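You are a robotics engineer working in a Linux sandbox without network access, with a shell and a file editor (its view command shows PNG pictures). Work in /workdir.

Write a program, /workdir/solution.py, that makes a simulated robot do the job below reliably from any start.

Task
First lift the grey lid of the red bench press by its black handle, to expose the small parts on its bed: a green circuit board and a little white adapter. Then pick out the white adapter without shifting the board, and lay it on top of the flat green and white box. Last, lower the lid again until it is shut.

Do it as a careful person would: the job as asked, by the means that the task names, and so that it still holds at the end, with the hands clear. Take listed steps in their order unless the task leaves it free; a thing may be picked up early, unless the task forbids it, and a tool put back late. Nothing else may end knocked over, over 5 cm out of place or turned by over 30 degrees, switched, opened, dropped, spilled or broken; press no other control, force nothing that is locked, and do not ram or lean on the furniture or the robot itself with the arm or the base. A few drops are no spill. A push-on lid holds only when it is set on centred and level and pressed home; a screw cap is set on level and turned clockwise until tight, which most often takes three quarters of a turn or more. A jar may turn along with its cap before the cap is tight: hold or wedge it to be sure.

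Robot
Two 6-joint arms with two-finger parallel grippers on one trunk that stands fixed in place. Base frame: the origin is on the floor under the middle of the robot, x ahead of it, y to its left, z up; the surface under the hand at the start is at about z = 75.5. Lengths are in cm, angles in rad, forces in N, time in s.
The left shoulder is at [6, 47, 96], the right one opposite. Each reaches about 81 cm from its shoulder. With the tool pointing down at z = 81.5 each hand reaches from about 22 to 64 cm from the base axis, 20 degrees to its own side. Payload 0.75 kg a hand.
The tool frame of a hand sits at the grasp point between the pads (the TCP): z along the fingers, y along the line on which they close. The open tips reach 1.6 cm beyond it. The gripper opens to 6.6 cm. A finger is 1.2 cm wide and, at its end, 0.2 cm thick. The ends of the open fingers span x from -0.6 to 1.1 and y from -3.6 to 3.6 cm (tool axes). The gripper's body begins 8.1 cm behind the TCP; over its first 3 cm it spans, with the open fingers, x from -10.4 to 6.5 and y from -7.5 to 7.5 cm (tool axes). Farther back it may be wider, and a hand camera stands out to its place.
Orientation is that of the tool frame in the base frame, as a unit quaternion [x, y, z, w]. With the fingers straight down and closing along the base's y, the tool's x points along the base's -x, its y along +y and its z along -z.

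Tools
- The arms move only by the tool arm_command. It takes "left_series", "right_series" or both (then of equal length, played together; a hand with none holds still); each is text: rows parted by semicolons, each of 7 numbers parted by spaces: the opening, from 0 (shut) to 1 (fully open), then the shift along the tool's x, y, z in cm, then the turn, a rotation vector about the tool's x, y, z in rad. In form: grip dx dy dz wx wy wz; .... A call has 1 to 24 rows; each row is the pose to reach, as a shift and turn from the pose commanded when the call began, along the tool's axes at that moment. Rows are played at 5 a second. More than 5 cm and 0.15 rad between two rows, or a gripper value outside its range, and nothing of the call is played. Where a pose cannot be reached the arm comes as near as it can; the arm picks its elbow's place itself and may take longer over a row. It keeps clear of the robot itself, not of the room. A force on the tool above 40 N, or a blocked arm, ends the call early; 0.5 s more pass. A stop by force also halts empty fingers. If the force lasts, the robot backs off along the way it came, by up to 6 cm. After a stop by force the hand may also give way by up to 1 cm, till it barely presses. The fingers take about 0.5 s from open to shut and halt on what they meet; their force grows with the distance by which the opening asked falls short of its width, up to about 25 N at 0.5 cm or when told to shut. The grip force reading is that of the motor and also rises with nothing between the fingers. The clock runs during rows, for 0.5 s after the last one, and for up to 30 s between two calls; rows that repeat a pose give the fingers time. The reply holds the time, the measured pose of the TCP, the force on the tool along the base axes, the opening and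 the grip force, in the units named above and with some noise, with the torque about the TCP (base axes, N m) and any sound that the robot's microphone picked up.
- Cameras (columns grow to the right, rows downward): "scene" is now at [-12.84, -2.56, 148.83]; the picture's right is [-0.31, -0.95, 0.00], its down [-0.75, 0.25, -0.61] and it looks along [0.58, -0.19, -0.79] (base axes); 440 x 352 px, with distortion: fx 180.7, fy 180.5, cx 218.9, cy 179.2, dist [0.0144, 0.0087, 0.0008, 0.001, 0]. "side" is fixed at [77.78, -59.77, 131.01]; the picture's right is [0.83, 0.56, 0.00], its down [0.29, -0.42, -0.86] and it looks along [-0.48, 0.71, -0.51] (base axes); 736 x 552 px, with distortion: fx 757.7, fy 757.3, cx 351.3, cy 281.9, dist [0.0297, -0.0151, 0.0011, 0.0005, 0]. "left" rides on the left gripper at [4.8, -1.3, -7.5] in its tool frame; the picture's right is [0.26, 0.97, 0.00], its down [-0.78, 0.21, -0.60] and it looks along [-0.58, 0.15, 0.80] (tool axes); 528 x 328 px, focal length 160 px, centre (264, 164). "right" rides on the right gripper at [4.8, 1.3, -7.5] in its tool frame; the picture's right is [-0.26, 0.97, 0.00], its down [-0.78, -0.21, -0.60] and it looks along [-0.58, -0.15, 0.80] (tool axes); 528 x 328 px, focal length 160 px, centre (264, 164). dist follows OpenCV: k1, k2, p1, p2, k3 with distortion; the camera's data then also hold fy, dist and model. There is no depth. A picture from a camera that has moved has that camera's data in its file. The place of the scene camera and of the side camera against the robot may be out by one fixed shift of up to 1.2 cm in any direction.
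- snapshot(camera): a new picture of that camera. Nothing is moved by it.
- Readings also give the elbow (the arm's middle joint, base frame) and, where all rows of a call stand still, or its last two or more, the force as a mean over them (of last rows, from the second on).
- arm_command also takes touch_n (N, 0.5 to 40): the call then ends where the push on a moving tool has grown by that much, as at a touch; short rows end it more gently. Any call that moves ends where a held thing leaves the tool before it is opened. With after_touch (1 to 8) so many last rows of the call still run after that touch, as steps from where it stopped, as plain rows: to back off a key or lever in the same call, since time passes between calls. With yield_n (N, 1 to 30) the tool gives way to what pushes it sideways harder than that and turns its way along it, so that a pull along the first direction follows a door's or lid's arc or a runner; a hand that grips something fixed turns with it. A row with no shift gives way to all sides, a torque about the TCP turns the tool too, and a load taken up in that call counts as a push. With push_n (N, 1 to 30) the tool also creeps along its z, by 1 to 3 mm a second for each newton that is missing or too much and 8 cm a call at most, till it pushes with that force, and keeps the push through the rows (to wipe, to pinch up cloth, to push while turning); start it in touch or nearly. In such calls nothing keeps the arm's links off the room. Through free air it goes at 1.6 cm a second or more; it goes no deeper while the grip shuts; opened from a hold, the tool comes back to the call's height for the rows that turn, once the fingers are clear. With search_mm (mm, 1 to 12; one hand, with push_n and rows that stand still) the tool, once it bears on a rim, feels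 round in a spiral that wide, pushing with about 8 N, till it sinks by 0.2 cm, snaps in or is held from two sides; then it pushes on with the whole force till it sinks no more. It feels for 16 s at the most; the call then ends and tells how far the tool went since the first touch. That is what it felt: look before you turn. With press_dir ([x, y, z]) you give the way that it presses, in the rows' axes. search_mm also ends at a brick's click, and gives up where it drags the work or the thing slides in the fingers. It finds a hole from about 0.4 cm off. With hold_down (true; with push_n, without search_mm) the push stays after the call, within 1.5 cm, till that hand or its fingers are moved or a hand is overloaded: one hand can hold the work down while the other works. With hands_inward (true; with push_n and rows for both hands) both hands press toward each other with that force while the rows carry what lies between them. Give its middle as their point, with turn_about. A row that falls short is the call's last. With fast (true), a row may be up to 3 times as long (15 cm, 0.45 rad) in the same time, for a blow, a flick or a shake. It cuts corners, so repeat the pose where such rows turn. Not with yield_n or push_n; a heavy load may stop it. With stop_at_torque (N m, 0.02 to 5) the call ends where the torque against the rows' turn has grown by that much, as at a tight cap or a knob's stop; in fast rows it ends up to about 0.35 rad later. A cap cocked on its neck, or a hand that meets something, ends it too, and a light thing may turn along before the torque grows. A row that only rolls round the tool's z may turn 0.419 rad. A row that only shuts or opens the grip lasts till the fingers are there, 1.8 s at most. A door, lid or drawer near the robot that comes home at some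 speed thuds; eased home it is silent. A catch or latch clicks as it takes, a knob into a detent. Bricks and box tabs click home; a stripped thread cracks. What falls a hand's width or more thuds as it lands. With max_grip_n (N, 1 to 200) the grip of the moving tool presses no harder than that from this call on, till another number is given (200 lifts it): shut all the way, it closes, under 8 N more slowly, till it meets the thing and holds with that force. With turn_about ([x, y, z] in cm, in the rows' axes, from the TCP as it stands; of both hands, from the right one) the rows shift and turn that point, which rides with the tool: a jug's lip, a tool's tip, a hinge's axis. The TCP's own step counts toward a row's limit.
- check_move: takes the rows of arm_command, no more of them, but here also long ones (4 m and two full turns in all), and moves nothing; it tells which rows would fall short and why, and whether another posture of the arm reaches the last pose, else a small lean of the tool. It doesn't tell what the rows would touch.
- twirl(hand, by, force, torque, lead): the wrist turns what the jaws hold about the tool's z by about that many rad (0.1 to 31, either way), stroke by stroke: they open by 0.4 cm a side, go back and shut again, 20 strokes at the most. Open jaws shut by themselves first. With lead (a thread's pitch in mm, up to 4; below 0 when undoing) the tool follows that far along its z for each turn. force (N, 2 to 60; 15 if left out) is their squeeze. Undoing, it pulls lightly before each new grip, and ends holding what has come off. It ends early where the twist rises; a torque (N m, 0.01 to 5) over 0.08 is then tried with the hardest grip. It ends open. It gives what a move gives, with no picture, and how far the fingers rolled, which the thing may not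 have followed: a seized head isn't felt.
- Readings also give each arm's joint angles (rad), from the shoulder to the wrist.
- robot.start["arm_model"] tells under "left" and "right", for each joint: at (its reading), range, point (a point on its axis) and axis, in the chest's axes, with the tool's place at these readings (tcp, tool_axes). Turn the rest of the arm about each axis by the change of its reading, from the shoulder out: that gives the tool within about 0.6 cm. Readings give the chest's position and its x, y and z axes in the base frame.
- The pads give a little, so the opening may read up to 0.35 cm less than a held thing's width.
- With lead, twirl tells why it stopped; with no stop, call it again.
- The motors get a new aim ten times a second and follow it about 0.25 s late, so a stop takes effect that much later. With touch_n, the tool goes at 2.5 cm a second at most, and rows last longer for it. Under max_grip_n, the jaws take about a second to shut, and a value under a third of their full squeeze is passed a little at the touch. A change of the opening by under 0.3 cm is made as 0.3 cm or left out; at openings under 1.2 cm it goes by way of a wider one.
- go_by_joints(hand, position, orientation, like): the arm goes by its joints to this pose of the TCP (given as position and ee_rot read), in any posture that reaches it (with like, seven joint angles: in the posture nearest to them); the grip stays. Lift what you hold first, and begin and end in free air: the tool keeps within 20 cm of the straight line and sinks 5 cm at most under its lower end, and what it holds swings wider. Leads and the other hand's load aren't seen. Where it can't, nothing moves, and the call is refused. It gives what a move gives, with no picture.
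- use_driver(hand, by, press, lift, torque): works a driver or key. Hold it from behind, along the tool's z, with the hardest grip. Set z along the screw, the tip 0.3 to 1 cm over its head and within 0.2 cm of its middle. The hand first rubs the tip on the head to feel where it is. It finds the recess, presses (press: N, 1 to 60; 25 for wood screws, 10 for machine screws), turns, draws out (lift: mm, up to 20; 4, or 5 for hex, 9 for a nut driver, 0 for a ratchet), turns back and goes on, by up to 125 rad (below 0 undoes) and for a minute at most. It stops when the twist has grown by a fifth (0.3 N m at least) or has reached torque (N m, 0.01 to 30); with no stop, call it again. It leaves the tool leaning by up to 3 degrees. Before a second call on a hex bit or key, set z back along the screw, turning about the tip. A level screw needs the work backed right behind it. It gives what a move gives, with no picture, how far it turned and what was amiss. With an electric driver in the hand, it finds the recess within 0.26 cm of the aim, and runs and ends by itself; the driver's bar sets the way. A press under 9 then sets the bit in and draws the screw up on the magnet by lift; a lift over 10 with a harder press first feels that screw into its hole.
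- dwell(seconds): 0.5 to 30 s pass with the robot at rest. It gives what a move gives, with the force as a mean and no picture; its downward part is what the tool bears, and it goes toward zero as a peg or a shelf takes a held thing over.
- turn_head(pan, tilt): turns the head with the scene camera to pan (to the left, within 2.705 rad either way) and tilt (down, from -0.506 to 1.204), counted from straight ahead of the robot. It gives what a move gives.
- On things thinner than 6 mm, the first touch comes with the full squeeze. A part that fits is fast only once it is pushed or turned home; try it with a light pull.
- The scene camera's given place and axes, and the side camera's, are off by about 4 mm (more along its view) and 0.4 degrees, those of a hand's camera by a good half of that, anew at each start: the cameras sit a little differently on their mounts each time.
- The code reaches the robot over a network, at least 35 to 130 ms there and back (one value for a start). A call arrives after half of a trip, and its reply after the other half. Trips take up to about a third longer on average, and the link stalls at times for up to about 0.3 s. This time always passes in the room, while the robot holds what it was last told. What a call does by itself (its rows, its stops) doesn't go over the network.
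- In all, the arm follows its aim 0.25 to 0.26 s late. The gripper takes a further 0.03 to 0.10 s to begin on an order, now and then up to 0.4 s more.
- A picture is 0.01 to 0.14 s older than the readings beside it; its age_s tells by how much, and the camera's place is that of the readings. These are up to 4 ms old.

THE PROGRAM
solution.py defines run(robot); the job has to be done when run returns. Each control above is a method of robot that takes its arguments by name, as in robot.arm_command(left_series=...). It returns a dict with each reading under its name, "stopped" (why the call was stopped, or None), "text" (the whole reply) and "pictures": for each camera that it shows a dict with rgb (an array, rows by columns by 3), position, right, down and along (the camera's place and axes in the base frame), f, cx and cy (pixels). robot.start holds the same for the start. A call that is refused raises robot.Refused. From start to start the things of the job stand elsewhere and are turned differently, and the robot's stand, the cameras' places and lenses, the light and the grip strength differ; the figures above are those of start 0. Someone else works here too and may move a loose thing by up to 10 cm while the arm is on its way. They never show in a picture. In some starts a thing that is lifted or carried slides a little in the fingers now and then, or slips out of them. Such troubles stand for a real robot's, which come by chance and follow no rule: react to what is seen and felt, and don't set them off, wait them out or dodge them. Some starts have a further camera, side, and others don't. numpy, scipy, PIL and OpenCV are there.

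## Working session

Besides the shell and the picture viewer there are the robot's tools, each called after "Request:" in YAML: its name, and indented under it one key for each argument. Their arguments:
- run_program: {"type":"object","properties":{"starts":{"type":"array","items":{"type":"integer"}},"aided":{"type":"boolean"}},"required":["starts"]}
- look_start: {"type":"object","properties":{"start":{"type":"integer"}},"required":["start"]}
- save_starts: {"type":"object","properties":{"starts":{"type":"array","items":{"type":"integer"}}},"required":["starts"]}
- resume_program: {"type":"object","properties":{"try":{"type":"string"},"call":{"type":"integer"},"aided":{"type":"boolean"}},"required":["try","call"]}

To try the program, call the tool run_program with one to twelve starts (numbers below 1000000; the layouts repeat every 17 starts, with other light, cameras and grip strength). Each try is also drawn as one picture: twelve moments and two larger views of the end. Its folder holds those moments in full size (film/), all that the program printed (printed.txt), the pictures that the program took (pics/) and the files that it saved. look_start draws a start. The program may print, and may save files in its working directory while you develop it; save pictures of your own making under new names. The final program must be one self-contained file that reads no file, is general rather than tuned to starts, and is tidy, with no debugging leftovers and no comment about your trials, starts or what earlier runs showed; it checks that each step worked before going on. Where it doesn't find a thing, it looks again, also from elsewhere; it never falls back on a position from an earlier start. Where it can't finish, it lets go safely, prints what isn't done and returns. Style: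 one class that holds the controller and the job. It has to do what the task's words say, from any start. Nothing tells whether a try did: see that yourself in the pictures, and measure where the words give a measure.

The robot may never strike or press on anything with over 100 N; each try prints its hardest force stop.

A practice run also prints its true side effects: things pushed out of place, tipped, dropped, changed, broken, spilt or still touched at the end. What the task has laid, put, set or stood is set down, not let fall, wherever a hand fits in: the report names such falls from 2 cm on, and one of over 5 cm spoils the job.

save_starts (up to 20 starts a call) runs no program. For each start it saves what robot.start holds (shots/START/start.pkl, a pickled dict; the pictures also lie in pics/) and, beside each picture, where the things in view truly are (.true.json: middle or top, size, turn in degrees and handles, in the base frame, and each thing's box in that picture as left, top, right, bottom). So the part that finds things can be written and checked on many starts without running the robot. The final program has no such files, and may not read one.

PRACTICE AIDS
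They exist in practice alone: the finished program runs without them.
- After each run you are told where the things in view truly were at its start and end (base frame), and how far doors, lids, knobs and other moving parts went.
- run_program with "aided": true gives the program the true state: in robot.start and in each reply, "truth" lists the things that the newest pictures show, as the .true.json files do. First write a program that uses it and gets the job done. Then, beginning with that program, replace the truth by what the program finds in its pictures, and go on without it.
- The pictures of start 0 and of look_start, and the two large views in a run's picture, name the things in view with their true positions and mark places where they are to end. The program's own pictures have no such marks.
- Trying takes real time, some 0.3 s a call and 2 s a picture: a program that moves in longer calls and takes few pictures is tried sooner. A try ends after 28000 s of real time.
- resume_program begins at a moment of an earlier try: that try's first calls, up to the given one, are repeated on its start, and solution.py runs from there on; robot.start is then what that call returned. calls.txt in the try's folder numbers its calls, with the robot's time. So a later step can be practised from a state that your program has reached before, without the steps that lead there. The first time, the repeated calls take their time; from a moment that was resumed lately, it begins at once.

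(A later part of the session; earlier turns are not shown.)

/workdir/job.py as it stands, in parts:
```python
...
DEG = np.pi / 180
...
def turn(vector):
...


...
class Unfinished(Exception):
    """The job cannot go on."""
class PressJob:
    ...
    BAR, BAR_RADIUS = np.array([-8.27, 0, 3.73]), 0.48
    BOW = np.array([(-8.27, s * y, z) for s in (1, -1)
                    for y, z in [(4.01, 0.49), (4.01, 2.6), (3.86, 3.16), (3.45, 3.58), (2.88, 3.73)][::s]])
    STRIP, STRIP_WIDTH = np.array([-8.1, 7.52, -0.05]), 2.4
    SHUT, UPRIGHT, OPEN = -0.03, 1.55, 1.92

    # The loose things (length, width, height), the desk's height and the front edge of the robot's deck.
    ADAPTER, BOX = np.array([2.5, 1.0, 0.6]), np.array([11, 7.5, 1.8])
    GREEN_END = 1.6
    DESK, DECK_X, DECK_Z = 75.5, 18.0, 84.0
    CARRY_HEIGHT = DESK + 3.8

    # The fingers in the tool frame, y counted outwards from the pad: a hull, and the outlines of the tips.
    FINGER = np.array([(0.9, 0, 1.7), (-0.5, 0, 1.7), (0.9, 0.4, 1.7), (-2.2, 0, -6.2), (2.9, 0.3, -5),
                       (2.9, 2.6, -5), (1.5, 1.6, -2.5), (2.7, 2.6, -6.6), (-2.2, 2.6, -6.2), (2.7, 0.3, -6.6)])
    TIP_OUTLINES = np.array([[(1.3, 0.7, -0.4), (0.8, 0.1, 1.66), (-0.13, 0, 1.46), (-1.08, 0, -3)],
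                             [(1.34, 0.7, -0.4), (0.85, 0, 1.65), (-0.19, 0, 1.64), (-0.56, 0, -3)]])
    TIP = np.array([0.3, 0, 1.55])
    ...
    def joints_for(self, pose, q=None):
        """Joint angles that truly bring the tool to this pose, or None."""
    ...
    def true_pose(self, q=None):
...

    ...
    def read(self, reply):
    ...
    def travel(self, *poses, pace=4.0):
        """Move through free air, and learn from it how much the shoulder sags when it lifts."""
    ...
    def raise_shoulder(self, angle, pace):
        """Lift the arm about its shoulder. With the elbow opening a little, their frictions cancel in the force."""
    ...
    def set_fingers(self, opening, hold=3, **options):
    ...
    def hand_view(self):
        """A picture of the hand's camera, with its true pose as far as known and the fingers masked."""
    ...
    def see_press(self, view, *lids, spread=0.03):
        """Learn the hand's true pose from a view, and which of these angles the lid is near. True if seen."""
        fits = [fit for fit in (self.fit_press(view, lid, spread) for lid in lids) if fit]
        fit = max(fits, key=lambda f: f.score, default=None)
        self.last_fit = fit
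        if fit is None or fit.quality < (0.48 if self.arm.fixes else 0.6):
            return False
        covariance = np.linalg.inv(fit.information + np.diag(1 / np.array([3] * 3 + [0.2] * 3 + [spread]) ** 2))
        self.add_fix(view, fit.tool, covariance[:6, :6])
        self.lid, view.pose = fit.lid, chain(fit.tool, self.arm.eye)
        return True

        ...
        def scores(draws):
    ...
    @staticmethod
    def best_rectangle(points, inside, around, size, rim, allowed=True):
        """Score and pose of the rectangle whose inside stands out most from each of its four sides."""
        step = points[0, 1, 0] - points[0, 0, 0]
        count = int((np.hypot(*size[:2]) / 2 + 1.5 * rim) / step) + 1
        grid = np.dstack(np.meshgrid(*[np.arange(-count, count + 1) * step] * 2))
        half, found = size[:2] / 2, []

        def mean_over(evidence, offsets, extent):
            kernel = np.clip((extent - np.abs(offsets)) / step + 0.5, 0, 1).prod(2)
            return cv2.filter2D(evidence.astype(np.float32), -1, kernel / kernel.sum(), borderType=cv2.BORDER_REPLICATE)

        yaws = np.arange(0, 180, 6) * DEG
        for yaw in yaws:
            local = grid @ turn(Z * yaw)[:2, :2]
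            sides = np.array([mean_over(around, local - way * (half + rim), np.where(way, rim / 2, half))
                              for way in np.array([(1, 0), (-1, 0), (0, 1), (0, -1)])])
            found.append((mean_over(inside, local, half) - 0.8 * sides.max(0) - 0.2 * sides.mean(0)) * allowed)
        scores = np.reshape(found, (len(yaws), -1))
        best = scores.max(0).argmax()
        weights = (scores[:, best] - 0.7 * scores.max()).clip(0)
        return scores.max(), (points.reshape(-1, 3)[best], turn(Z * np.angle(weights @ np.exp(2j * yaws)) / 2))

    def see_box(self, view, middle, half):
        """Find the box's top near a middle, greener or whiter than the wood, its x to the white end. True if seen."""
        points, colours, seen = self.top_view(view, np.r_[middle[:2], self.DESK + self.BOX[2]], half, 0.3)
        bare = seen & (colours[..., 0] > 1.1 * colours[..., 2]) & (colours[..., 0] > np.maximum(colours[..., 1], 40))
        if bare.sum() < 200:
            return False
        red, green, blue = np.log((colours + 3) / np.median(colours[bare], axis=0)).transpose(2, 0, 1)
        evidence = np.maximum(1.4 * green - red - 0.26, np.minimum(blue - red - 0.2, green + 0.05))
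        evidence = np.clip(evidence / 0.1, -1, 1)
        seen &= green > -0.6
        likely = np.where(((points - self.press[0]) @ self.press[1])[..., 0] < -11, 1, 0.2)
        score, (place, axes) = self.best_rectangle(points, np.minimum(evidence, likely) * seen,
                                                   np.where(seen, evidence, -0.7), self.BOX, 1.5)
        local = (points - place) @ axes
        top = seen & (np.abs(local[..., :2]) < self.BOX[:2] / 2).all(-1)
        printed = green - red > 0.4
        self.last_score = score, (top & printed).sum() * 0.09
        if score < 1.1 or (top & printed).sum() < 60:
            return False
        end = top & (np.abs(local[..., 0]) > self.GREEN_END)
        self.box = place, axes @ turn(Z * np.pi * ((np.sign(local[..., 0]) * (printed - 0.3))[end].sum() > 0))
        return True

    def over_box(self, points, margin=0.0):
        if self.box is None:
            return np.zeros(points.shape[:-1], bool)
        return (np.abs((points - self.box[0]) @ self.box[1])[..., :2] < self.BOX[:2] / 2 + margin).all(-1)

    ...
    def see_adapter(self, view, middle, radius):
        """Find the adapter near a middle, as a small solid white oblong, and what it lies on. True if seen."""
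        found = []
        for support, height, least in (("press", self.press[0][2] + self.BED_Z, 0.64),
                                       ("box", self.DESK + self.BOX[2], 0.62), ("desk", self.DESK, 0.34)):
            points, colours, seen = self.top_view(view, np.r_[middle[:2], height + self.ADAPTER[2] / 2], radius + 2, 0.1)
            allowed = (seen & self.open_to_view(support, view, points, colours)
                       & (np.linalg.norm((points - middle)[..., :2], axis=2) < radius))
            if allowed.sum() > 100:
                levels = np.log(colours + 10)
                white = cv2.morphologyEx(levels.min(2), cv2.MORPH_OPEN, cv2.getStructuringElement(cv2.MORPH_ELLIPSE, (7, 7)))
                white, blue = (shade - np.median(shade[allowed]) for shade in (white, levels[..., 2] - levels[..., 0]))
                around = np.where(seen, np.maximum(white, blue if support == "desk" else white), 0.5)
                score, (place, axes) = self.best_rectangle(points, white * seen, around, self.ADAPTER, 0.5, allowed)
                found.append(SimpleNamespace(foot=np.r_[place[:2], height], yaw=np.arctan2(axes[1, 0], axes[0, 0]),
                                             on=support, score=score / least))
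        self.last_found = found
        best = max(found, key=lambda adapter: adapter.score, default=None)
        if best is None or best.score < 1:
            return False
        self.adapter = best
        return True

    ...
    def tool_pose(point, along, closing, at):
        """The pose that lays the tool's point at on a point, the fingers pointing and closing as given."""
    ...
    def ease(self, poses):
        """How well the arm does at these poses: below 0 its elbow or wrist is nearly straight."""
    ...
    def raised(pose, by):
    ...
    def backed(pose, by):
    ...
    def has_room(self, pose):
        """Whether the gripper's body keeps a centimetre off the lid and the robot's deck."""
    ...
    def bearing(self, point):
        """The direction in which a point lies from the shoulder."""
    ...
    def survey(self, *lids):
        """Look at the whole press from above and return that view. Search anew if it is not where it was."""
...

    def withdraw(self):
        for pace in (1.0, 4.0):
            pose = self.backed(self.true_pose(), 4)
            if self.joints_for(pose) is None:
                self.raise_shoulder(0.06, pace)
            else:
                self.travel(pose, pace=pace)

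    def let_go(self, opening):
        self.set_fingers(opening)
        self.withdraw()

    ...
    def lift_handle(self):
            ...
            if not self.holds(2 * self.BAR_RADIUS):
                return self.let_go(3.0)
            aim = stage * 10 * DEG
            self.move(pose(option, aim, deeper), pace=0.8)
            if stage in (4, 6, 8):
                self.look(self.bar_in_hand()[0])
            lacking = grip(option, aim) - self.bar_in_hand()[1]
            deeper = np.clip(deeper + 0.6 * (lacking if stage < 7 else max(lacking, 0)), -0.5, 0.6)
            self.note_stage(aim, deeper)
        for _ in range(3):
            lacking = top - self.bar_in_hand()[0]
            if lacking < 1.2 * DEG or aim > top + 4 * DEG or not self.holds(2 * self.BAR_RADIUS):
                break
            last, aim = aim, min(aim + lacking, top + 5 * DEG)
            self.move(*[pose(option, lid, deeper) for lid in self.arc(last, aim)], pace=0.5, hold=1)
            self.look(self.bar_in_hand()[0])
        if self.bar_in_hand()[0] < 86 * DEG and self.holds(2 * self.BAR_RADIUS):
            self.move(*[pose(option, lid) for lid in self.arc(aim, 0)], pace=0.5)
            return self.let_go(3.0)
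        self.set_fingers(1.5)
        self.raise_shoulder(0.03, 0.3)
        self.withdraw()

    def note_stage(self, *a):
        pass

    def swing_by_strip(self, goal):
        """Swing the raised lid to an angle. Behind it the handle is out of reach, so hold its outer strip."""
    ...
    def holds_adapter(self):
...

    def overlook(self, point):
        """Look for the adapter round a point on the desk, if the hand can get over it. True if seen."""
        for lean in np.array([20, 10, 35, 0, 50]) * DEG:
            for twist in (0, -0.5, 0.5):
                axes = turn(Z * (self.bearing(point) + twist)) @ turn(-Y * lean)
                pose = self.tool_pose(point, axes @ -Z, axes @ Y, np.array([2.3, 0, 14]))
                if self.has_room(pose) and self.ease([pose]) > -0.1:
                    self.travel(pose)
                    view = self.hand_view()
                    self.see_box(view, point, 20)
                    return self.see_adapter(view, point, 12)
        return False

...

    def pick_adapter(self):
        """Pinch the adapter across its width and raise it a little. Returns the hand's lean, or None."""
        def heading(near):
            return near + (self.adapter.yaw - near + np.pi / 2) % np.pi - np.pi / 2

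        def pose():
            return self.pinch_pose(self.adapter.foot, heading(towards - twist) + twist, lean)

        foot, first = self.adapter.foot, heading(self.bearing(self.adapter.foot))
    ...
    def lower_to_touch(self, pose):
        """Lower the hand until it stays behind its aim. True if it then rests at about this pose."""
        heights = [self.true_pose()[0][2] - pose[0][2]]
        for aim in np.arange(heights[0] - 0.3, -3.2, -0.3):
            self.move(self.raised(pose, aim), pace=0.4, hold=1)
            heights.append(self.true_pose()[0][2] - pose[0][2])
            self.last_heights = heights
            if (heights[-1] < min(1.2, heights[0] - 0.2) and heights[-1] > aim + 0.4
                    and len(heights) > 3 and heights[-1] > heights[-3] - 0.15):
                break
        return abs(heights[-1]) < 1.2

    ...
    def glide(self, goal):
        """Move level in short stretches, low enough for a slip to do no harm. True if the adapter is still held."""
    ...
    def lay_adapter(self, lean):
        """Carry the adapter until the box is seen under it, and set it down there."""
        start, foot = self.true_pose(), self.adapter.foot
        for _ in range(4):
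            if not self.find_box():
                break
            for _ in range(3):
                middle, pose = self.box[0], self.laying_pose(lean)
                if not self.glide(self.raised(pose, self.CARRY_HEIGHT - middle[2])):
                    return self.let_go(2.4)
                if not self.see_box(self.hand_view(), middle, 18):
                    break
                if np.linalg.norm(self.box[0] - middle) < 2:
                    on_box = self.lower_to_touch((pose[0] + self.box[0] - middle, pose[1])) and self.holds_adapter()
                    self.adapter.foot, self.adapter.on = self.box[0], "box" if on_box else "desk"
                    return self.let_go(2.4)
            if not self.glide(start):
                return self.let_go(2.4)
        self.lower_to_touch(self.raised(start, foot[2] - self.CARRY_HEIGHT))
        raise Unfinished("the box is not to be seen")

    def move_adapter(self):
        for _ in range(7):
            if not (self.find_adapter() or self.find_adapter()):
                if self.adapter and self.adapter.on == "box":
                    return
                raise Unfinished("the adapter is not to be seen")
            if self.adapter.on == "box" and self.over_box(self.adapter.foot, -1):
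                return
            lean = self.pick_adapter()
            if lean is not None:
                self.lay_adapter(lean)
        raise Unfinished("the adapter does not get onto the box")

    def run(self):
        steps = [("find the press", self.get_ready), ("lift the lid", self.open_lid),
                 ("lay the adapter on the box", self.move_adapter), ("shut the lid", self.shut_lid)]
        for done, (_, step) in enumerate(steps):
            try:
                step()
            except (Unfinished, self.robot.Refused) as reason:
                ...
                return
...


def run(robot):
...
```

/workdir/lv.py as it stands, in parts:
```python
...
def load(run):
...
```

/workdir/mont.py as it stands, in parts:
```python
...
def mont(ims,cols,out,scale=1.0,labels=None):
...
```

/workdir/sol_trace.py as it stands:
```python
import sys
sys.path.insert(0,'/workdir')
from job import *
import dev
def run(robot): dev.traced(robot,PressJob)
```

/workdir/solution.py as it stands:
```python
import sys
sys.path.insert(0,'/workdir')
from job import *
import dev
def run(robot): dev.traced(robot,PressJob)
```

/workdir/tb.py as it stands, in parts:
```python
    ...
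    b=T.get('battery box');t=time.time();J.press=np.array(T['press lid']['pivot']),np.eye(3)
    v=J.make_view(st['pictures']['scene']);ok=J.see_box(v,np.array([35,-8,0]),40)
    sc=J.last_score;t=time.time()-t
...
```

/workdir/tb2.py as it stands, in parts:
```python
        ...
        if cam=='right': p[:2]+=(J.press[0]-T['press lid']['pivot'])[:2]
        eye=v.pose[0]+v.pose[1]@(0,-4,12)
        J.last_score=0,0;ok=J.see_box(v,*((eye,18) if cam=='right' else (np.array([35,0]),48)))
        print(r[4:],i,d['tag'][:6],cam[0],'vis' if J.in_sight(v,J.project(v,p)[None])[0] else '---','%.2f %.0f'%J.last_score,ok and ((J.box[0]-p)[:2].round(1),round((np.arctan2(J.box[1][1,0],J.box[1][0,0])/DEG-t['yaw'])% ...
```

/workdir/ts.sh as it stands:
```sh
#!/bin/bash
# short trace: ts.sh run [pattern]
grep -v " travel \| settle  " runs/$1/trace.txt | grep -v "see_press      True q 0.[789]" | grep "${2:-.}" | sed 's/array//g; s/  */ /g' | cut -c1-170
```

View /workdir/v/a.png

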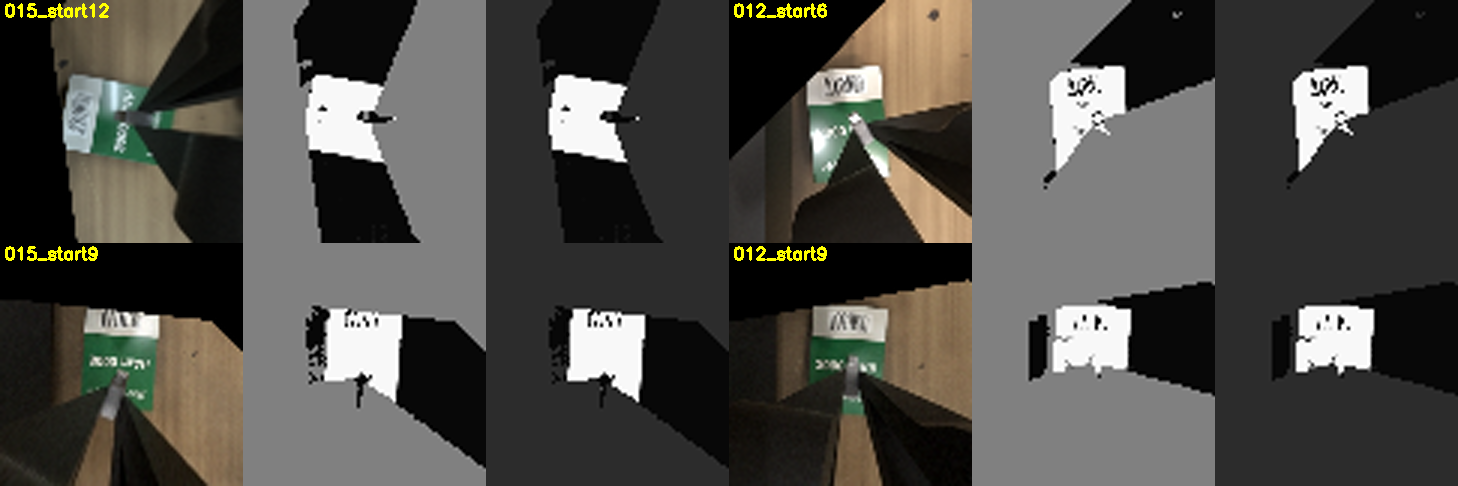

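```bash
cd /workdir && python - <<'EOF'
s=open('job.py').read()
def between(a,b,new):
    global s
    i=s.index(a);j=s.index(b,i)
    s=s[:i]+new+s[j:]
def rep(a,b):
    global s
    assert s.count(a)==1,(a,s.count(a))
    s=s.replace(a,b)
between("        score, (place, axes) = self.best_rectangle(points, np.minimum(evidence, likely)","    def over_box",'''        near = 1 - 0.1 * np.linalg.norm((points - middle)[..., :2], axis=2) / half
        score, (place, axes) = self.best_rectangle(points, np.minimum(evidence, likely) * seen,
                                                   np.where(seen, evidence, -0.7), self.BOX, 1.5, near)
        self.last_score = score  # dev
        if score < 1:
            return False
        local = ((points - place) @ axes)[..., :2]
        ends = seen & (np.abs(local) < self.BOX[:2] / 2).all(-1) & (np.abs(local[..., 0]) > 2)
        white_ahead = np.sign(local[ends][:, 0]) @ (0.3 - (green - red > 0.4)[ends]) > 0
        self.box = place, axes if white_ahead else axes @ turn(Z * np.pi)
        return True

''')
rep("    GREEN_END = 1.6\n","    SPOT_ON_BOX = np.array([-1.2, 0, 0])\n")
rep("def best_rectangle(points, inside, around, size, rim, allowed=True):","def best_rectangle(points, inside, around, size, rim, weight):")
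rep("0.2 * sides.mean(0)) * allowed)","0.2 * sides.mean(0)) * weight)")
rep("        weights = (scores[:, best] - 0.7 * scores.max()).clip(0)\n","        votes = (scores[:, best] - 0.7 * scores.max()).clip(0)\n")
rep("np.angle(weights @ np.exp(2j * yaws))","np.angle(votes @ np.exp(2j * yaws))")
rep("        self.last_fit = fit\n","        self.last_fit = fit  # dev\n")
rep("        self.last_found = found\n","        self.last_found = found  # dev\n")
rep("            self.last_heights = heights\n","            self.last_heights = heights  # dev\n")
rep("            self.note_stage(aim, deeper)\n","            self.note_stage(aim, deeper)  # dev\n")
rep("    def note_stage(self, *a):\n        pass\n\n","    def note_stage(self, *a): pass  # dev\n")
between("    def withdraw(self):","    def let_go",'''    def withdraw(self):
        """Lift the open fingers off what they touch, then draw them back along their length."""
        self.raise_shoulder(0.025, 0.3)
        for pace in (1.0, 4.0):
            pose = self.backed(self.true_pose(), 4)
            if self.joints_for(pose) is None:
                self.raise_shoulder(0.06, pace)
            else:
                self.travel(pose, pace=pace)

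''')
rep("""        self.set_fingers(1.5)
        self.raise_shoulder(0.03, 0.3)
        self.withdraw()
""","        self.let_go(1.5)\n")
between("    def overlook(","    def pick_adapter",'''    def overlook(self, point, twist=0.0):
        """Look for the adapter round a point on the desk, if the hand can get over it. True if seen."""
        for more in (0, -0.4, 0.4):
            for lean in np.array([20, 10, 35, 0, 50]) * DEG:
                axes = turn(Z * (self.bearing(point) + twist + more)) @ turn(-Y * lean)
                pose = self.tool_pose(point, axes @ -Z, axes @ Y, np.array([2.3, 0, 14]))
                if self.has_room(pose) and self.ease([pose]) > -0.1:
                    self.travel(pose)
                    view = self.hand_view()
                    self.see_box(view, point, 20)
                    return self.see_adapter(view, point, 12)
        return False

    def find_adapter(self):
        """Look for the adapter where it was last, then on the bed, then over the desk. True if seen."""
        if self.adapter and self.adapter.on != "press":
            if any(self.overlook(self.adapter.foot, twist) for twist in (0, -0.8, 0.8)):
                return True
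        if self.see_adapter(self.survey(self.lid), self.press[0] + self.press[1] @ (-6, 0, 0), 11):
            return True
        for depth, aside in ((-14, 0), (-23, 0), (-32, 0), (-27, -16), (-17, -16), (-17, 16), (-27, 16)):
            point = self.press[0] + self.press[1] @ (depth, aside, self.DESK_Z)
            if self.overlook(np.r_[max(point[0], self.DECK_X + 7), point[1:]]):
                return True
        return False

''')
rep('''                    on_box = self.lower_to_touch((pose[0] + self.box[0] - middle, pose[1])) and self.holds_adapter()
                    self.adapter.foot, self.adapter.on = self.box[0], "box" if on_box else "desk"
''','''                    spot = self.box[0] + self.box[1] @ self.SPOT_ON_BOX
                    pose = pose[0] + spot - middle, pose[1]
                    self.glide(self.raised(pose, self.CARRY_HEIGHT - spot[2]))
                    if self.holds_adapter():
                        self.adapter.foot, self.adapter.on = spot, "box" if self.lower_to_touch(pose) else "desk"
''')
between("    def move_adapter(","    def run(self)",'''    def move_adapter(self):
        """Glare or the print can hide the adapter on the box: let go there and seen nowhere else, it counts as laid."""
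        for _ in range(8):
            seen = self.find_adapter()
            if self.adapter and self.adapter.on == "box" and self.over_box(self.adapter.foot, -1):
                return
            lean = self.pick_adapter() if seen else None
            if lean is not None:
                self.lay_adapter(lean)
        raise Unfinished("the adapter does not get onto the box" if seen else "the adapter is not to be seen")

''')
open('job.py','w').write(s)
EOF
cat > build.sh <<'EOF'
#!/bin/bash
# final, self-contained solution.py from job.py
cd /workdir && grep -v "# dev$" job.py > solution.py && python -c "import solution" && wc -l solution.py
EOF
chmod +x build.sh; sed -i "s/J.last_score=0,0;/J.last_score=0;/; s/'%.2f %.0f'%J.last_score/'%.2f'%J.last_score/; s/eye=v.pose\[0\]+v.pose\[1\]@(0,-4,12)/eye=p+(.5,.5,0)/" tb2.py; python tb2.py 015_start9 015_start12 015_start14 012_start9 012_start6 | grep "lay_\|carry\|---"; sed -i 's/np.array(\[35,-8,0\]),40/np.array([35,0]),48/g' tb.py; python tb.py | cut -c1-130
```

```text
Traceback (most recent call last):
  File "/workdir/tb2.py", line 13, in <module>
    J.last_score=0;ok=J.see_box(v,*((eye,18) if cam=='right' else (np.array([35,0]),48)))
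                      ~~~~~~~~~^^^^^^^^^^^^^^^^^^^^^^^^^^^^^^^^^^^^^^^^^^^^^^^^^^^^^^^^^^
  File "/workdir/job.py", line 648, in see_box
    near = 1 - 0.1 * np.linalg.norm((points - middle)[..., :2], axis=2) / half
                                     ~~~~~~~^~~~~~~~
ValueError: operands could not be broadcast together with shapes (321,321,3) (2,) 
Traceback (most recent call last):
  File "/workdir/tb.py", line 7, in <module>
    v=J.make_view(st['pictures']['scene']);ok=J.see_box(v,np.array([35,0]),48)
                                              ~~~~~~~~~^^^^^^^^^^^^^^^^^^^^^^^
  File "/workdir/job.py", line 648, in see_box
    near = 1 - 0.1 * np.linalg.norm((points - middle)[..., :2], axis=2) / half
                                     ~~~~~~~^~~~~~~~
ValueError: operands could not be broadcast together with shapes (321,321,3) (2,) 
```

```bash
cd /workdir && sed -i 's/near = 1 - 0.1 \* np.linalg.norm((points - middle)\[..., :2\], axis=2) \/ half/near = 1 - 0.1 * np.linalg.norm(points[..., :2] - middle[:2], axis=2) \/ half/' job.py && python tb2.py 015_start9 015_start12 015_start14 012_start9 012_start6 | grep "lay_\|carry\|---"; python tb.py | cut -c1-130
```

```text
start9 60 lay_ad r vis 1.29 (array([ 0.2, -0.1]), 265)
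start9 84 find_a r --- 0.84 False
start9 86 find_a r --- 0.70 False
start9 90 find_a r --- 0.76 False
start12 53 lay_ad r vis 1.26 (array([-0.1,  0.2]), 273)
start14 65 lay_ad r vis 1.62 (array([-0.1, -0.1]), 271)
start14 85 find_a r --- 0.75 False
start9 91 find_a r --- 0.71 False
start9 122 carry_ r vis 1.22 (array([-0.1, -0.1]), 268)
start6 59 carry_ r vis 1.22 (array([-0.1,  0.2]), 266)
0 True 1.91 (array([-0.4, -0.2,  0.9]), np.float64(90.31620703289471)) 1.1s other 0.71 None
1 True 1.87 (array([-0.4,  0.7,  0.9]), np.float64(89.341818870005)) 1.0s other 0.69 None
2 True 1.87 (array([-0.4, -0.5,  0.9]), np.float64(89.81439267827335)) 1.0s other 0.70 None
3 True 1.83 (array([0.3, 0.8, 0.9]), np.float64(89.90606007160102)) 1.0s other 0.71 None
4 True 1.96 (array([-0.2, -0.3,  0.9]), np.float64(87.29750911412138)) 1.0s other 0.72 None
5 True 1.97 (array([-0.4, -0. ,  0.9]), np.float64(91.31222821604416)) 1.1s other 0.71 None
6 True 1.42 (array([0.6, 0.4, 0.9]), np.float64(92.97374225521884)) 1.1s other 0.69 None
7 True 1.85 (array([-0.7, -0.3,  0.9]), np.float64(90.59910174477234)) 1.1s other 0.71 None
8 True 1.84 (array([0.2, 0.6, 0.9]), np.float64(86.34606691742403)) 1.1s other 0.69 None
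9 True 1.59 (array([-0.2,  0.5,  0.9]), np.float64(87.59271081144178)) 1.2s other 0.70 None
10 True 1.90 (array([1.1, 0.2, 0.9]), np.float64(89.31579646433663)) 1.2s other 0.71 None
11 True 1.75 (array([-0.8,  1. ,  0.9]), np.float64(90.14322628590077)) 1.2s other 0.72 None
12 True 1.62 (array([0.3, 0.3, 0.9]), np.float64(89.65916118571626)) 1.1s other 0.69 None
13 True 1.87 (array([0.8, 0.5, 0.9]), np.float64(89.10376347136325)) 1.2s other 0.70 None
14 True 1.82 (array([-0.5, -0.1,  0.9]), np.float64(90.08066953872651)) 1.2s other 0.72 None
15 True 1.91 (array([-0.8, -0.7,  0.9]), np.float64(92.75687608502875)) 1.2s other 0.71 None
16 True 1.79 (array([-0.7, -0. ,  0.9]), np.float64(88.61368251824263)) 1.2s other 0.74 None
```

```bash
cd /workdir && ./build.sh && grep -n "last_\|note_stage" solution.py
```

```text
1119 solution.py
```

Request:
run_program:
  starts: [100,101,102]

```text
start 100: the program ran to its end; ended at 152 s after 116 calls; force stops 0; side effects: none; picture: runs/016_start100/film.png
truly, at the start (base frame, cm): press lid middle [48.9, -13.5, 79.2], turned to -0.7 degrees (shut 0.0, open 110.0); battery box middle [34.9, -9.2, 76.4], turned 28.0 degrees; test button middle [45.0, -41.0, 77.5], slid to -0.0 (shut 0.0, open 0.2); wireless charging pad middle [48.0, -30.0, 77.0], turned -90.0 degrees; battery tester middle [47.0, -45.0, 78.2], turned -90.0 degrees; heat switch middle [57.2, -47.6, 79.0], turned to -12.0 degrees (shut -12.0, open 12.0); screen warming plate middle [65.0, -41.0, 79.8], turned -90.0 degrees; green circuit board middle [48.4, -17.5, 77.6], turned 90.0 degrees; blue circuit board middle [43.5, -58.0, 75.6], turned -84.0 degrees; bonding press middle [48.3, -13.5, 77.7], turned -90.0 degrees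; glue tin middle [47.5, 1.5, 76.9], turned -90.0 degrees; steel screw dish middle [47.7, 10.0, 76.8], turned 90.0 degrees; bath lid middle [64.8, -64.0, 86.9], turned to -0.0 degrees (shut 0.0, open 105.0); blue glue brush middle [45.5, 23.1, 76.3], turned 92.0 degrees; ultrasonic bath middle [65.0, -64.0, 81.0], turned -90.0 degrees; wireless charging pad cord middle [74.6, -27.4, 76.7]
truly, at the end (base frame, cm): press lid middle [49.0, -13.5, 79.0], turned to -3.1 degrees (shut 0.0, open 110.0); battery box middle [34.7, -8.9, 76.4], turned 28.0 degrees; green circuit board middle [48.4, -17.5, 77.6], turned 90.0 degrees; bonding press middle [48.3, -13.5, 77.7], turned -90.0 degrees; glue tin middle [47.5, 1.5, 76.9], turned -90.0 degrees; wireless charging pad middle [48.0, -30.0, 77.0], turned -90.0 degrees; steel screw dish middle [47.7, 10.0, 76.8], turned 90.0 degrees; tape roll middle [61.2, 4.5, 77.0], turned 90.0 degrees; test button middle [45.0, -41.0, 77.5], slid to -0.0 (shut 0.0, open 0.2); spray head middle [70.1, 4.5, 88.4], turned 128.0 degrees; spray trigger middle [71.5, 2.8, 95.2], turned to -0.0 degrees (shut 0.0, open 22.0); steel tweezers middle [47.3, 36.0, 76.3], turned 86.0 degrees; tweezer arm middle [47.6, 34.9, 76.3], turned to -0.0 degrees (shut 0.0, open 4.0); glass cleaner bottle middle [69.0, 6.0, 85.6], turned 128.0 degrees; small black battery middle [61.7, 10.0, 76.2], turned 82.0 degrees; battery tester middle [47.0, -45.0, 78.2], turned -90.0 degrees
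truly, parts that move: press lid turns from 0 (shut) to 110 (open) degrees: -0.7 at the start, -3.1 to 110 on the way, -3.1 at the end; test button slides from 0 (shut) to 2 (open) mm: -0 at the start, -0 to -0 on the way, -0 at the end; heat switch turns from -12 (shut) to 12 (open) degrees: -12 at the start, -12 to -12 on the way, -12 at the end; bath lid turns from 0 (shut) to 105 (open) degrees: -0 at the start, -0 to -0 on the way, -0 at the end; tweezer arm turns from 0 (shut) to 4 (open) degrees: -0 at the start, -0 to -0 on the way, -0 at the end; spray trigger turns from 0 (shut) to 22 (open) degrees: -0 at the start, -0 to -0 on the way, -0 at the end
Done: the adapter lies on the box and the lid is shut.

start 101: the program ran to its end; ended at 141 s after 104 calls; force stops 0; side effects: none; picture: runs/016_start101/film.png
truly, at the start (base frame, cm): press lid middle [53.9, -8.5, 79.2], turned to -0.7 degrees (shut 0.0, open 110.0); battery box middle [30.0, -1.8, 76.4], turned 117.0 degrees; glue tin middle [52.5, 6.5, 76.9], turned -90.0 degrees; steel screw dish middle [52.7, 15.0, 76.8], turned 90.0 degrees; wireless charging pad middle [53.0, -25.0, 77.0], turned -90.0 degrees; green circuit board middle [53.4, -12.5, 77.6], turned 90.0 degrees; bonding press middle [53.3, -8.5, 77.7], turned -90.0 degrees; blue glue brush middle [50.5, 28.1, 76.3], turned 92.0 degrees; battery tester middle [52.0, -40.0, 78.2], turned -90.0 degrees; tape roll middle [66.2, 9.5, 77.0], turned 90.0 degrees; spray head middle [75.1, 9.5, 88.4], turned 128.0 degrees; small black battery middle [66.7, 15.0, 76.2], turned 82.0 degrees; spray trigger middle [76.5, 7.8, 95.2], turned to -0.0 degrees (shut 0.0, open 22.0); heat switch middle [62.2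, -42.6, 79.0], turned to -12.0 degrees (shut -12.0, open 12.0); glass cleaner bottle middle [74.0, 11.0, 85.6], turned 128.0 degrees; steel tweezers middle [52.3, 41.0, 76.3], turned 86.0 degrees
truly, at the end (base frame, cm): press lid middle [53.9, -8.5, 79.0], turned to -3.1 degrees (shut 0.0, open 110.0); battery box middle [29.9, -1.7, 76.4], turned 117.0 degrees; green circuit board middle [53.4, -12.5, 77.6], turned 90.0 degrees; bonding press middle [53.3, -8.5, 77.7], turned -90.0 degrees; glue tin middle [52.5, 6.5, 76.9], turned -90.0 degrees; wireless charging pad middle [53.0, -25.0, 77.0], turned -90.0 degrees; steel screw dish middle [52.7, 15.0, 76.8], turned 90.0 degrees; tape roll middle [66.2, 9.5, 77.0], turned 90.0 degrees; test button middle [50.0, -36.0, 77.5], slid to -0.0 (shut 0.0, open 0.2); spray head middle [75.1, 9.5, 88.4], turned 128.0 degrees; spray trigger middle [76.5, 7.8, 95.2], turned to -0.0 degrees (shut 0.0, open 22.0); glass cleaner bottle middle [74.0, 11.0, 85.6], turned 128.0 degrees; small black battery middle [66.7, 15.0, 76.2], turned 82.0 degrees; battery tester middle [52.0, -40.0, 78.2], turned -90.0 degrees; steel tweezers middle [52.3, 41.0, 76.3], turned 86.0 degrees; tweezer arm middle [52.6, 39.9, 76.3], turned to -0.0 degrees (shut 0.0, open 4.0)
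truly, parts that move: press lid turns from 0 (shut) to 110 (open) degrees: -0.7 at the start, -3.1 to 110 on the way, -3.1 at the end; spray trigger turns from 0 (shut) to 22 (open) degrees: -0 at the start, -0 to -0 on the way, -0 at the end; heat switch turns from -12 (shut) to 12 (open) degrees: -12 at the start, -12 to -12 on the way, -12 at the end; tweezer arm turns from 0 (shut) to 4 (open) degrees: -0 at the start, -0 to -0 on the way, -0 at the end; test button slides from 0 (shut) to 2 (open) mm: -0 at the start, -0 to -0 on the way, -0 at the end
Done: the adapter lies on the box and the lid is shut.

start 102: the program ran to its end; ended at 135 s after 107 calls; force stops 0; side effects: none; picture: runs/016_start102/film.png
truly, at the start (base frame, cm): press lid middle [53.9, -13.5, 79.2], turned to -0.7 degrees (shut 0.0, open 110.0); battery box middle [32.4, -7.3, 76.4], turned -84.0 degrees; glue tin middle [52.5, 1.5, 76.9], turned -90.0 degrees; steel screw dish middle [52.7, 10.0, 76.8], turned 90.0 degrees; blue glue brush middle [50.5, 23.1, 76.3], turned 92.0 degrees; bonding press middle [53.3, -13.5, 77.7], turned -90.0 degrees; green circuit board middle [53.4, -17.5, 77.6], turned 90.0 degrees; tape roll middle [66.2, 4.5, 77.0], turned 90.0 degrees; small black battery middle [66.7, 10.0, 76.2], turned 82.0 degrees; spray head middle [75.1, 4.5, 88.4], turned 128.0 degrees; steel tweezers middle [52.3, 36.0, 76.3], turned 86.0 degrees; tweezer arm middle [52.6, 34.9, 76.3], turned to -0.0 degrees (shut 0.0, open 4.0); spray trigger middle [76.5, 2.8, 95.2], turned to -0.0 degrees (shut 0.0, open 22.0); glass cleaner bottle middle [74.0, 6.0, 85.6], turned 128.0 degrees; wireless charging pad middle [53.0, -30.0, 77.0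], turned -90.0 degrees
truly, at the end (base frame, cm): press lid middle [53.9, -13.5, 79.0], turned to -3.1 degrees (shut 0.0, open 110.0); battery box middle [32.0, -6.8, 76.4], turned -84.0 degrees; green circuit board middle [53.4, -17.5, 77.6], turned 90.0 degrees; bonding press middle [53.3, -13.5, 77.7], turned -90.0 degrees; glue tin middle [52.5, 1.5, 76.9], turned -90.0 degrees; wireless charging pad middle [53.0, -30.0, 77.0], turned -90.0 degrees; steel screw dish middle [52.7, 10.0, 76.8], turned 90.0 degrees; test button middle [50.0, -41.0, 77.5], slid to -0.0 (shut 0.0, open 0.2); tape roll middle [66.2, 4.5, 77.0], turned 90.0 degrees; spray head middle [75.1, 4.5, 88.4], turned 128.0 degrees; spray trigger middle [76.5, 2.8, 95.2], turned to -0.0 degrees (shut 0.0, open 22.0); glass cleaner bottle middle [74.0, 6.0, 85.6], turned 128.0 degrees; battery tester middle [52.0, -45.0, 78.2], turned -90.0 degrees; small black battery middle [66.7, 10.0, 76.2], turned 82.0 degrees; steel tweezers middle [52.3, 36.0, 76.3], turned 86.0 degrees; tweezer arm middle [52.6, 34.9, 76.3], turned to -0.0 degrees (shut 0.0, open 4.0)
truly, parts that move: press lid turns from 0 (shut) to 110 (open) degrees: -0.7 at the start, -3.1 to 110 on the way, -3.1 at the end; tweezer arm turns from 0 (shut) to 4 (open) degrees: -0 at the start, -0 to -0 on the way, -0 at the end; spray trigger turns from 0 (shut) to 22 (open) degrees: -0 at the start, -0 to -0 on the way, -0 at the end; test button slides from 0 (shut) to 2 (open) mm: -0 at the start, -0 to -0 on the way, -0 at the end; heat switch turns from -12 (shut) to 12 (open) degrees: -12 at the start, -12 to -12 on the way, -12 at the end
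Done: the adapter lies on the box and the lid is shut.
```

```bash
cd /workdir && ls runs/016_start100 runs/016_start100/film runs/016_start100/pics | tr '\n' ' '; echo; sed -n 60,85p runs/016_start100/calls.txt | cut -c1-150; cat runs/016_start100/pics/*right.json | head -c 600
```

```text
runs/016_start100: calls.txt film film.png pics printed.txt solution.py  runs/016_start100/film: 00_0s.png 01_15s.png 02_31s.png 03_42s.png 04_54s.png 05_65s.png 06_83s.png 07_88s.png 08_100s.png 09_116s.png 10_137s.png 11_152s.png  runs/016_start100/pics: 000_left.json 000_left.png 000_right.json 000_right.png 000_scene.json 000_scene.png 000_side.json 000_side.png 004_right.json 004_right.png 006_right.json 006_right.png 009_right.json 009_right.png 012_right.json 012_right.png 028_right.json 028_right.png 032_right.json 032_right.png 035_right.json 035_right.png 038_right.json 038_right.png 045_right.json 045_right.png 048_right.json 048_right.png 050_right.json 050_right.png 054_right.json 054_right.png 060_right.json 060_right.png 062_right.json 062_right.png 068_right.json 068_right.png 084_scene.json 084_scene.png 088_right.json 088_right.png 106_right.json 106_right.png 109_right.json 109_right.png 111_right.json 111_right.png 116_right.json 116_right.png 127_right.json 127_right.png 130_right.json 130_right.png 139_right.json 139_right.png 
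60 78.6 s arm_command
61 79.6 s arm_command
62 80.6 s arm_command
63 81.6 s arm_command
64 82.6 s arm_command
65 83.6 s arm_command
66 84.6 s arm_command
67 86.8 s arm_command
68 88.2 s arm_command
69 88.2 s snapshot
70 91.6 s arm_command
71 93.8 s arm_command
72 93.9 s snapshot
73 95.5 s arm_command
74 96.5 s arm_command
75 97.5 s arm_command
76 98.5 s arm_command
77 99.5 s arm_command
78 100.5 s arm_command
79 101.5 s arm_command
80 102.5 s arm_command
81 103.5 s arm_command
82 104.5 s arm_command
83 105.9 s arm_command
84 107.7 s arm_command
85 109.3 s arm_command
{"position": [41.78, -36.06, 109.73], "right": [0.254, 0.9672, -0.005], "down": [0.7827, -0.2025, 0.5885], "along": [0.5681, -0.1534, -0.8085], "f": 159.6, "cx": 264.0, "cy": 164.0, "age_s": 0.131}{"position": [36.15, -11.48, 100.43], "right": [0.2327, 0.9674, 0.0998], "down": [0.4466, -0.1975, 0.8726], "along": [0.8639, -0.1585, -0.478], "f": 159.6, "cx": 264.0, "cy": 164.0, "age_s": 0.123}{"position": [32.71, -11.44, 97.86], "right": [0.2095, 0.9674, 0.1427], "down": [0.2873, -0.2003, 0.9367], "along": [0.9347, -0.1552, -0.3199], "f": 159.6, "cx": 264.0, "cy": 164.0, "age_s": 0.131}{"positio
```

View /workdir/runs/016_start100/film.png

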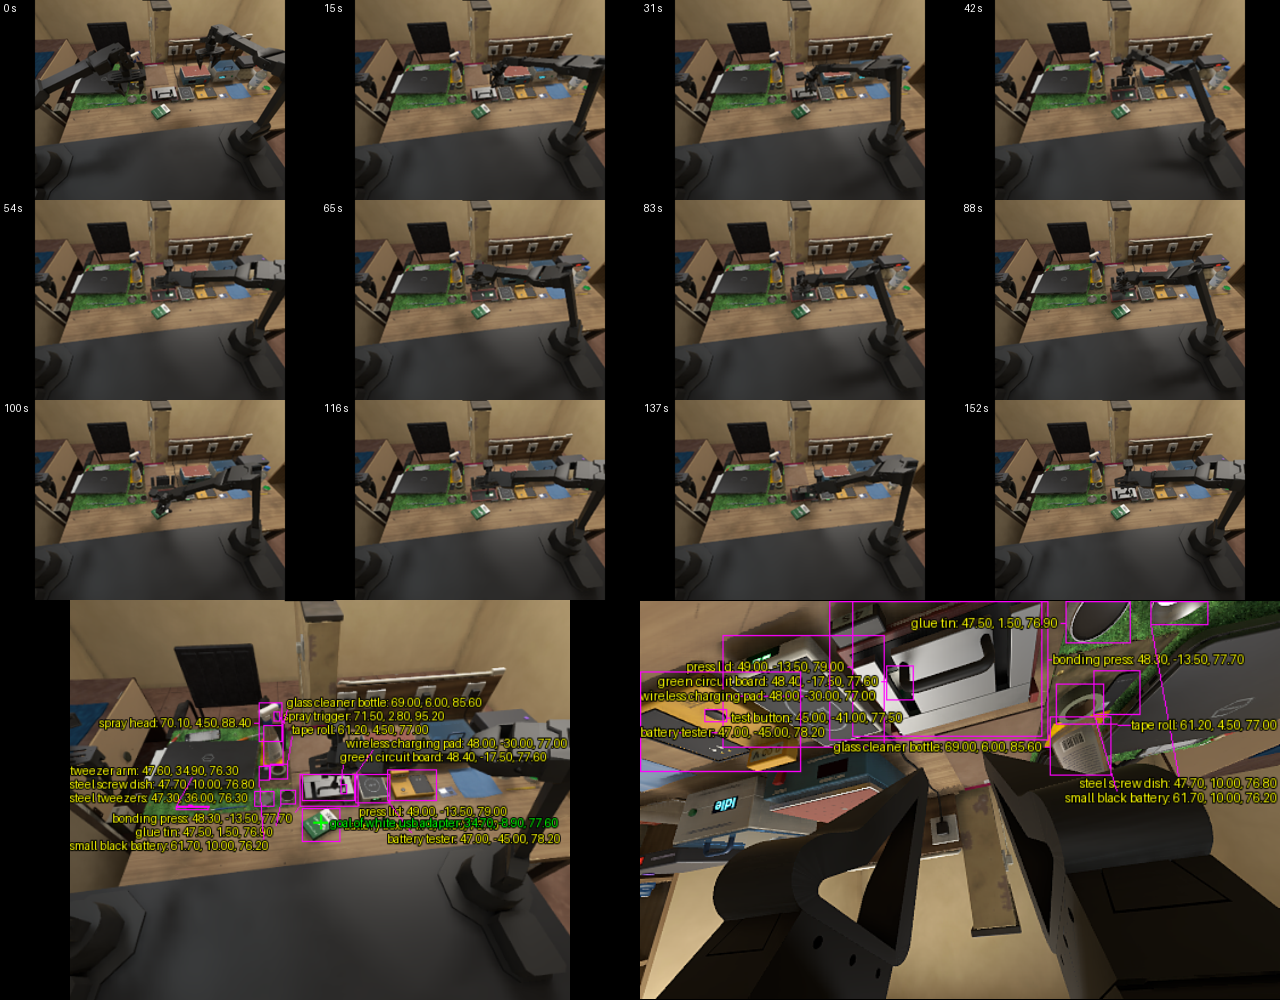

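```bash
cd /workdir && cat > pv.py <<'EOF'
# pv.py run:n run:n ... -> montage of hand pictures
from mont import *
import sys,glob
ims=[];lab=[]
for a in sys.argv[1:]:
    r,n=a.split(':');f=glob.glob(f'/workdir/runs/{r}/pics/{int(n):03d}_*.png')[0]
    ims.append(cv2.imread(f)[:200,:,::-1].copy());lab.append(a)
mont(ims,3,'v/a.png',1.0,lab)
EOF
cat > chk.py <<'EOF'
# chk.py runs -> the last low look at the box (after laying) of each run
from mont import *
import sys,glob,json
ims=[];lab=[]
for r in sys.argv[1:]:
    best=None
    for f in sorted(glob.glob(r+'/pics/*_right.png')):
        im=cv2.imread(f)[:,:,::-1].astype(int)[:140,130:400]
        g=cv2.morphologyEx(((im[...,1]>1.5*im[...,0]+8)&(im[...,2]>im[...,0]+8)&(im[...,1]>im[...,2]+5)).astype(np.uint8),cv2.MORPH_OPEN,np.ones((3,3)))
        n,l,s,c=cv2.connectedComponentsWithStats(cv2.dilate(g,np.ones((7,7))))
        j=json.load(open(f[:-3]+'json'))
        if n>1 and s[1:,4].max()>1700 and j['position'][2]>90 and j['position'][0]<j.get('x',40) and j['along'][2]<-0.42: best=f,c[1+s[1:,4].argmax()]+(130,0)
    if best is None: print(r,'none');continue
    f,c=best;im=cv2.copyMakeBorder(cv2.imread(f)[:,:,::-1],70,70,70,70,cv2.BORDER_CONSTANT);x,y=int(c[0])+70,int(c[1])+70
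    ims.append(im[y-55:y+55,x-65:x+65]);lab.append(r.split('start')[1]+' '+f[-13:-10])
mont(ims,6,'v/b.png',2.0,lab)
EOF
python pv.py 016_start100:48 016_start100:50 016_start100:54 016_start100:60 016_start100:62 016_start100:68; python chk.py runs/016_*; for r in runs/016_*; do ls $r/pics | grep png | cut -c1-5 | tr '\n' ' '; echo; done
```

```text
000_l 000_r 000_s 000_s 004_r 006_r 009_r 012_r 028_r 032_r 035_r 038_r 045_r 048_r 050_r 054_r 060_r 062_r 068_r 084_s 088_r 106_r 109_r 111_r 116_r 127_r 130_r 139_r 
000_l 000_r 000_s 000_s 004_r 006_r 009_r 014_r 024_r 027_r 031_r 033_r 041_r 043_r 046_r 048_r 065_s 071_r 090_r 093_r 095_r 098_r 101_r 113_r 115_r 125_r 
000_l 000_r 000_s 000_s 004_r 006_r 009_r 012_r 024_r 028_r 031_r 034_r 041_r 044_r 046_r 052_r 055_r 070_s 075_r 095_r 097_r 100_r 107_r 116_r 118_r 128_r 
```

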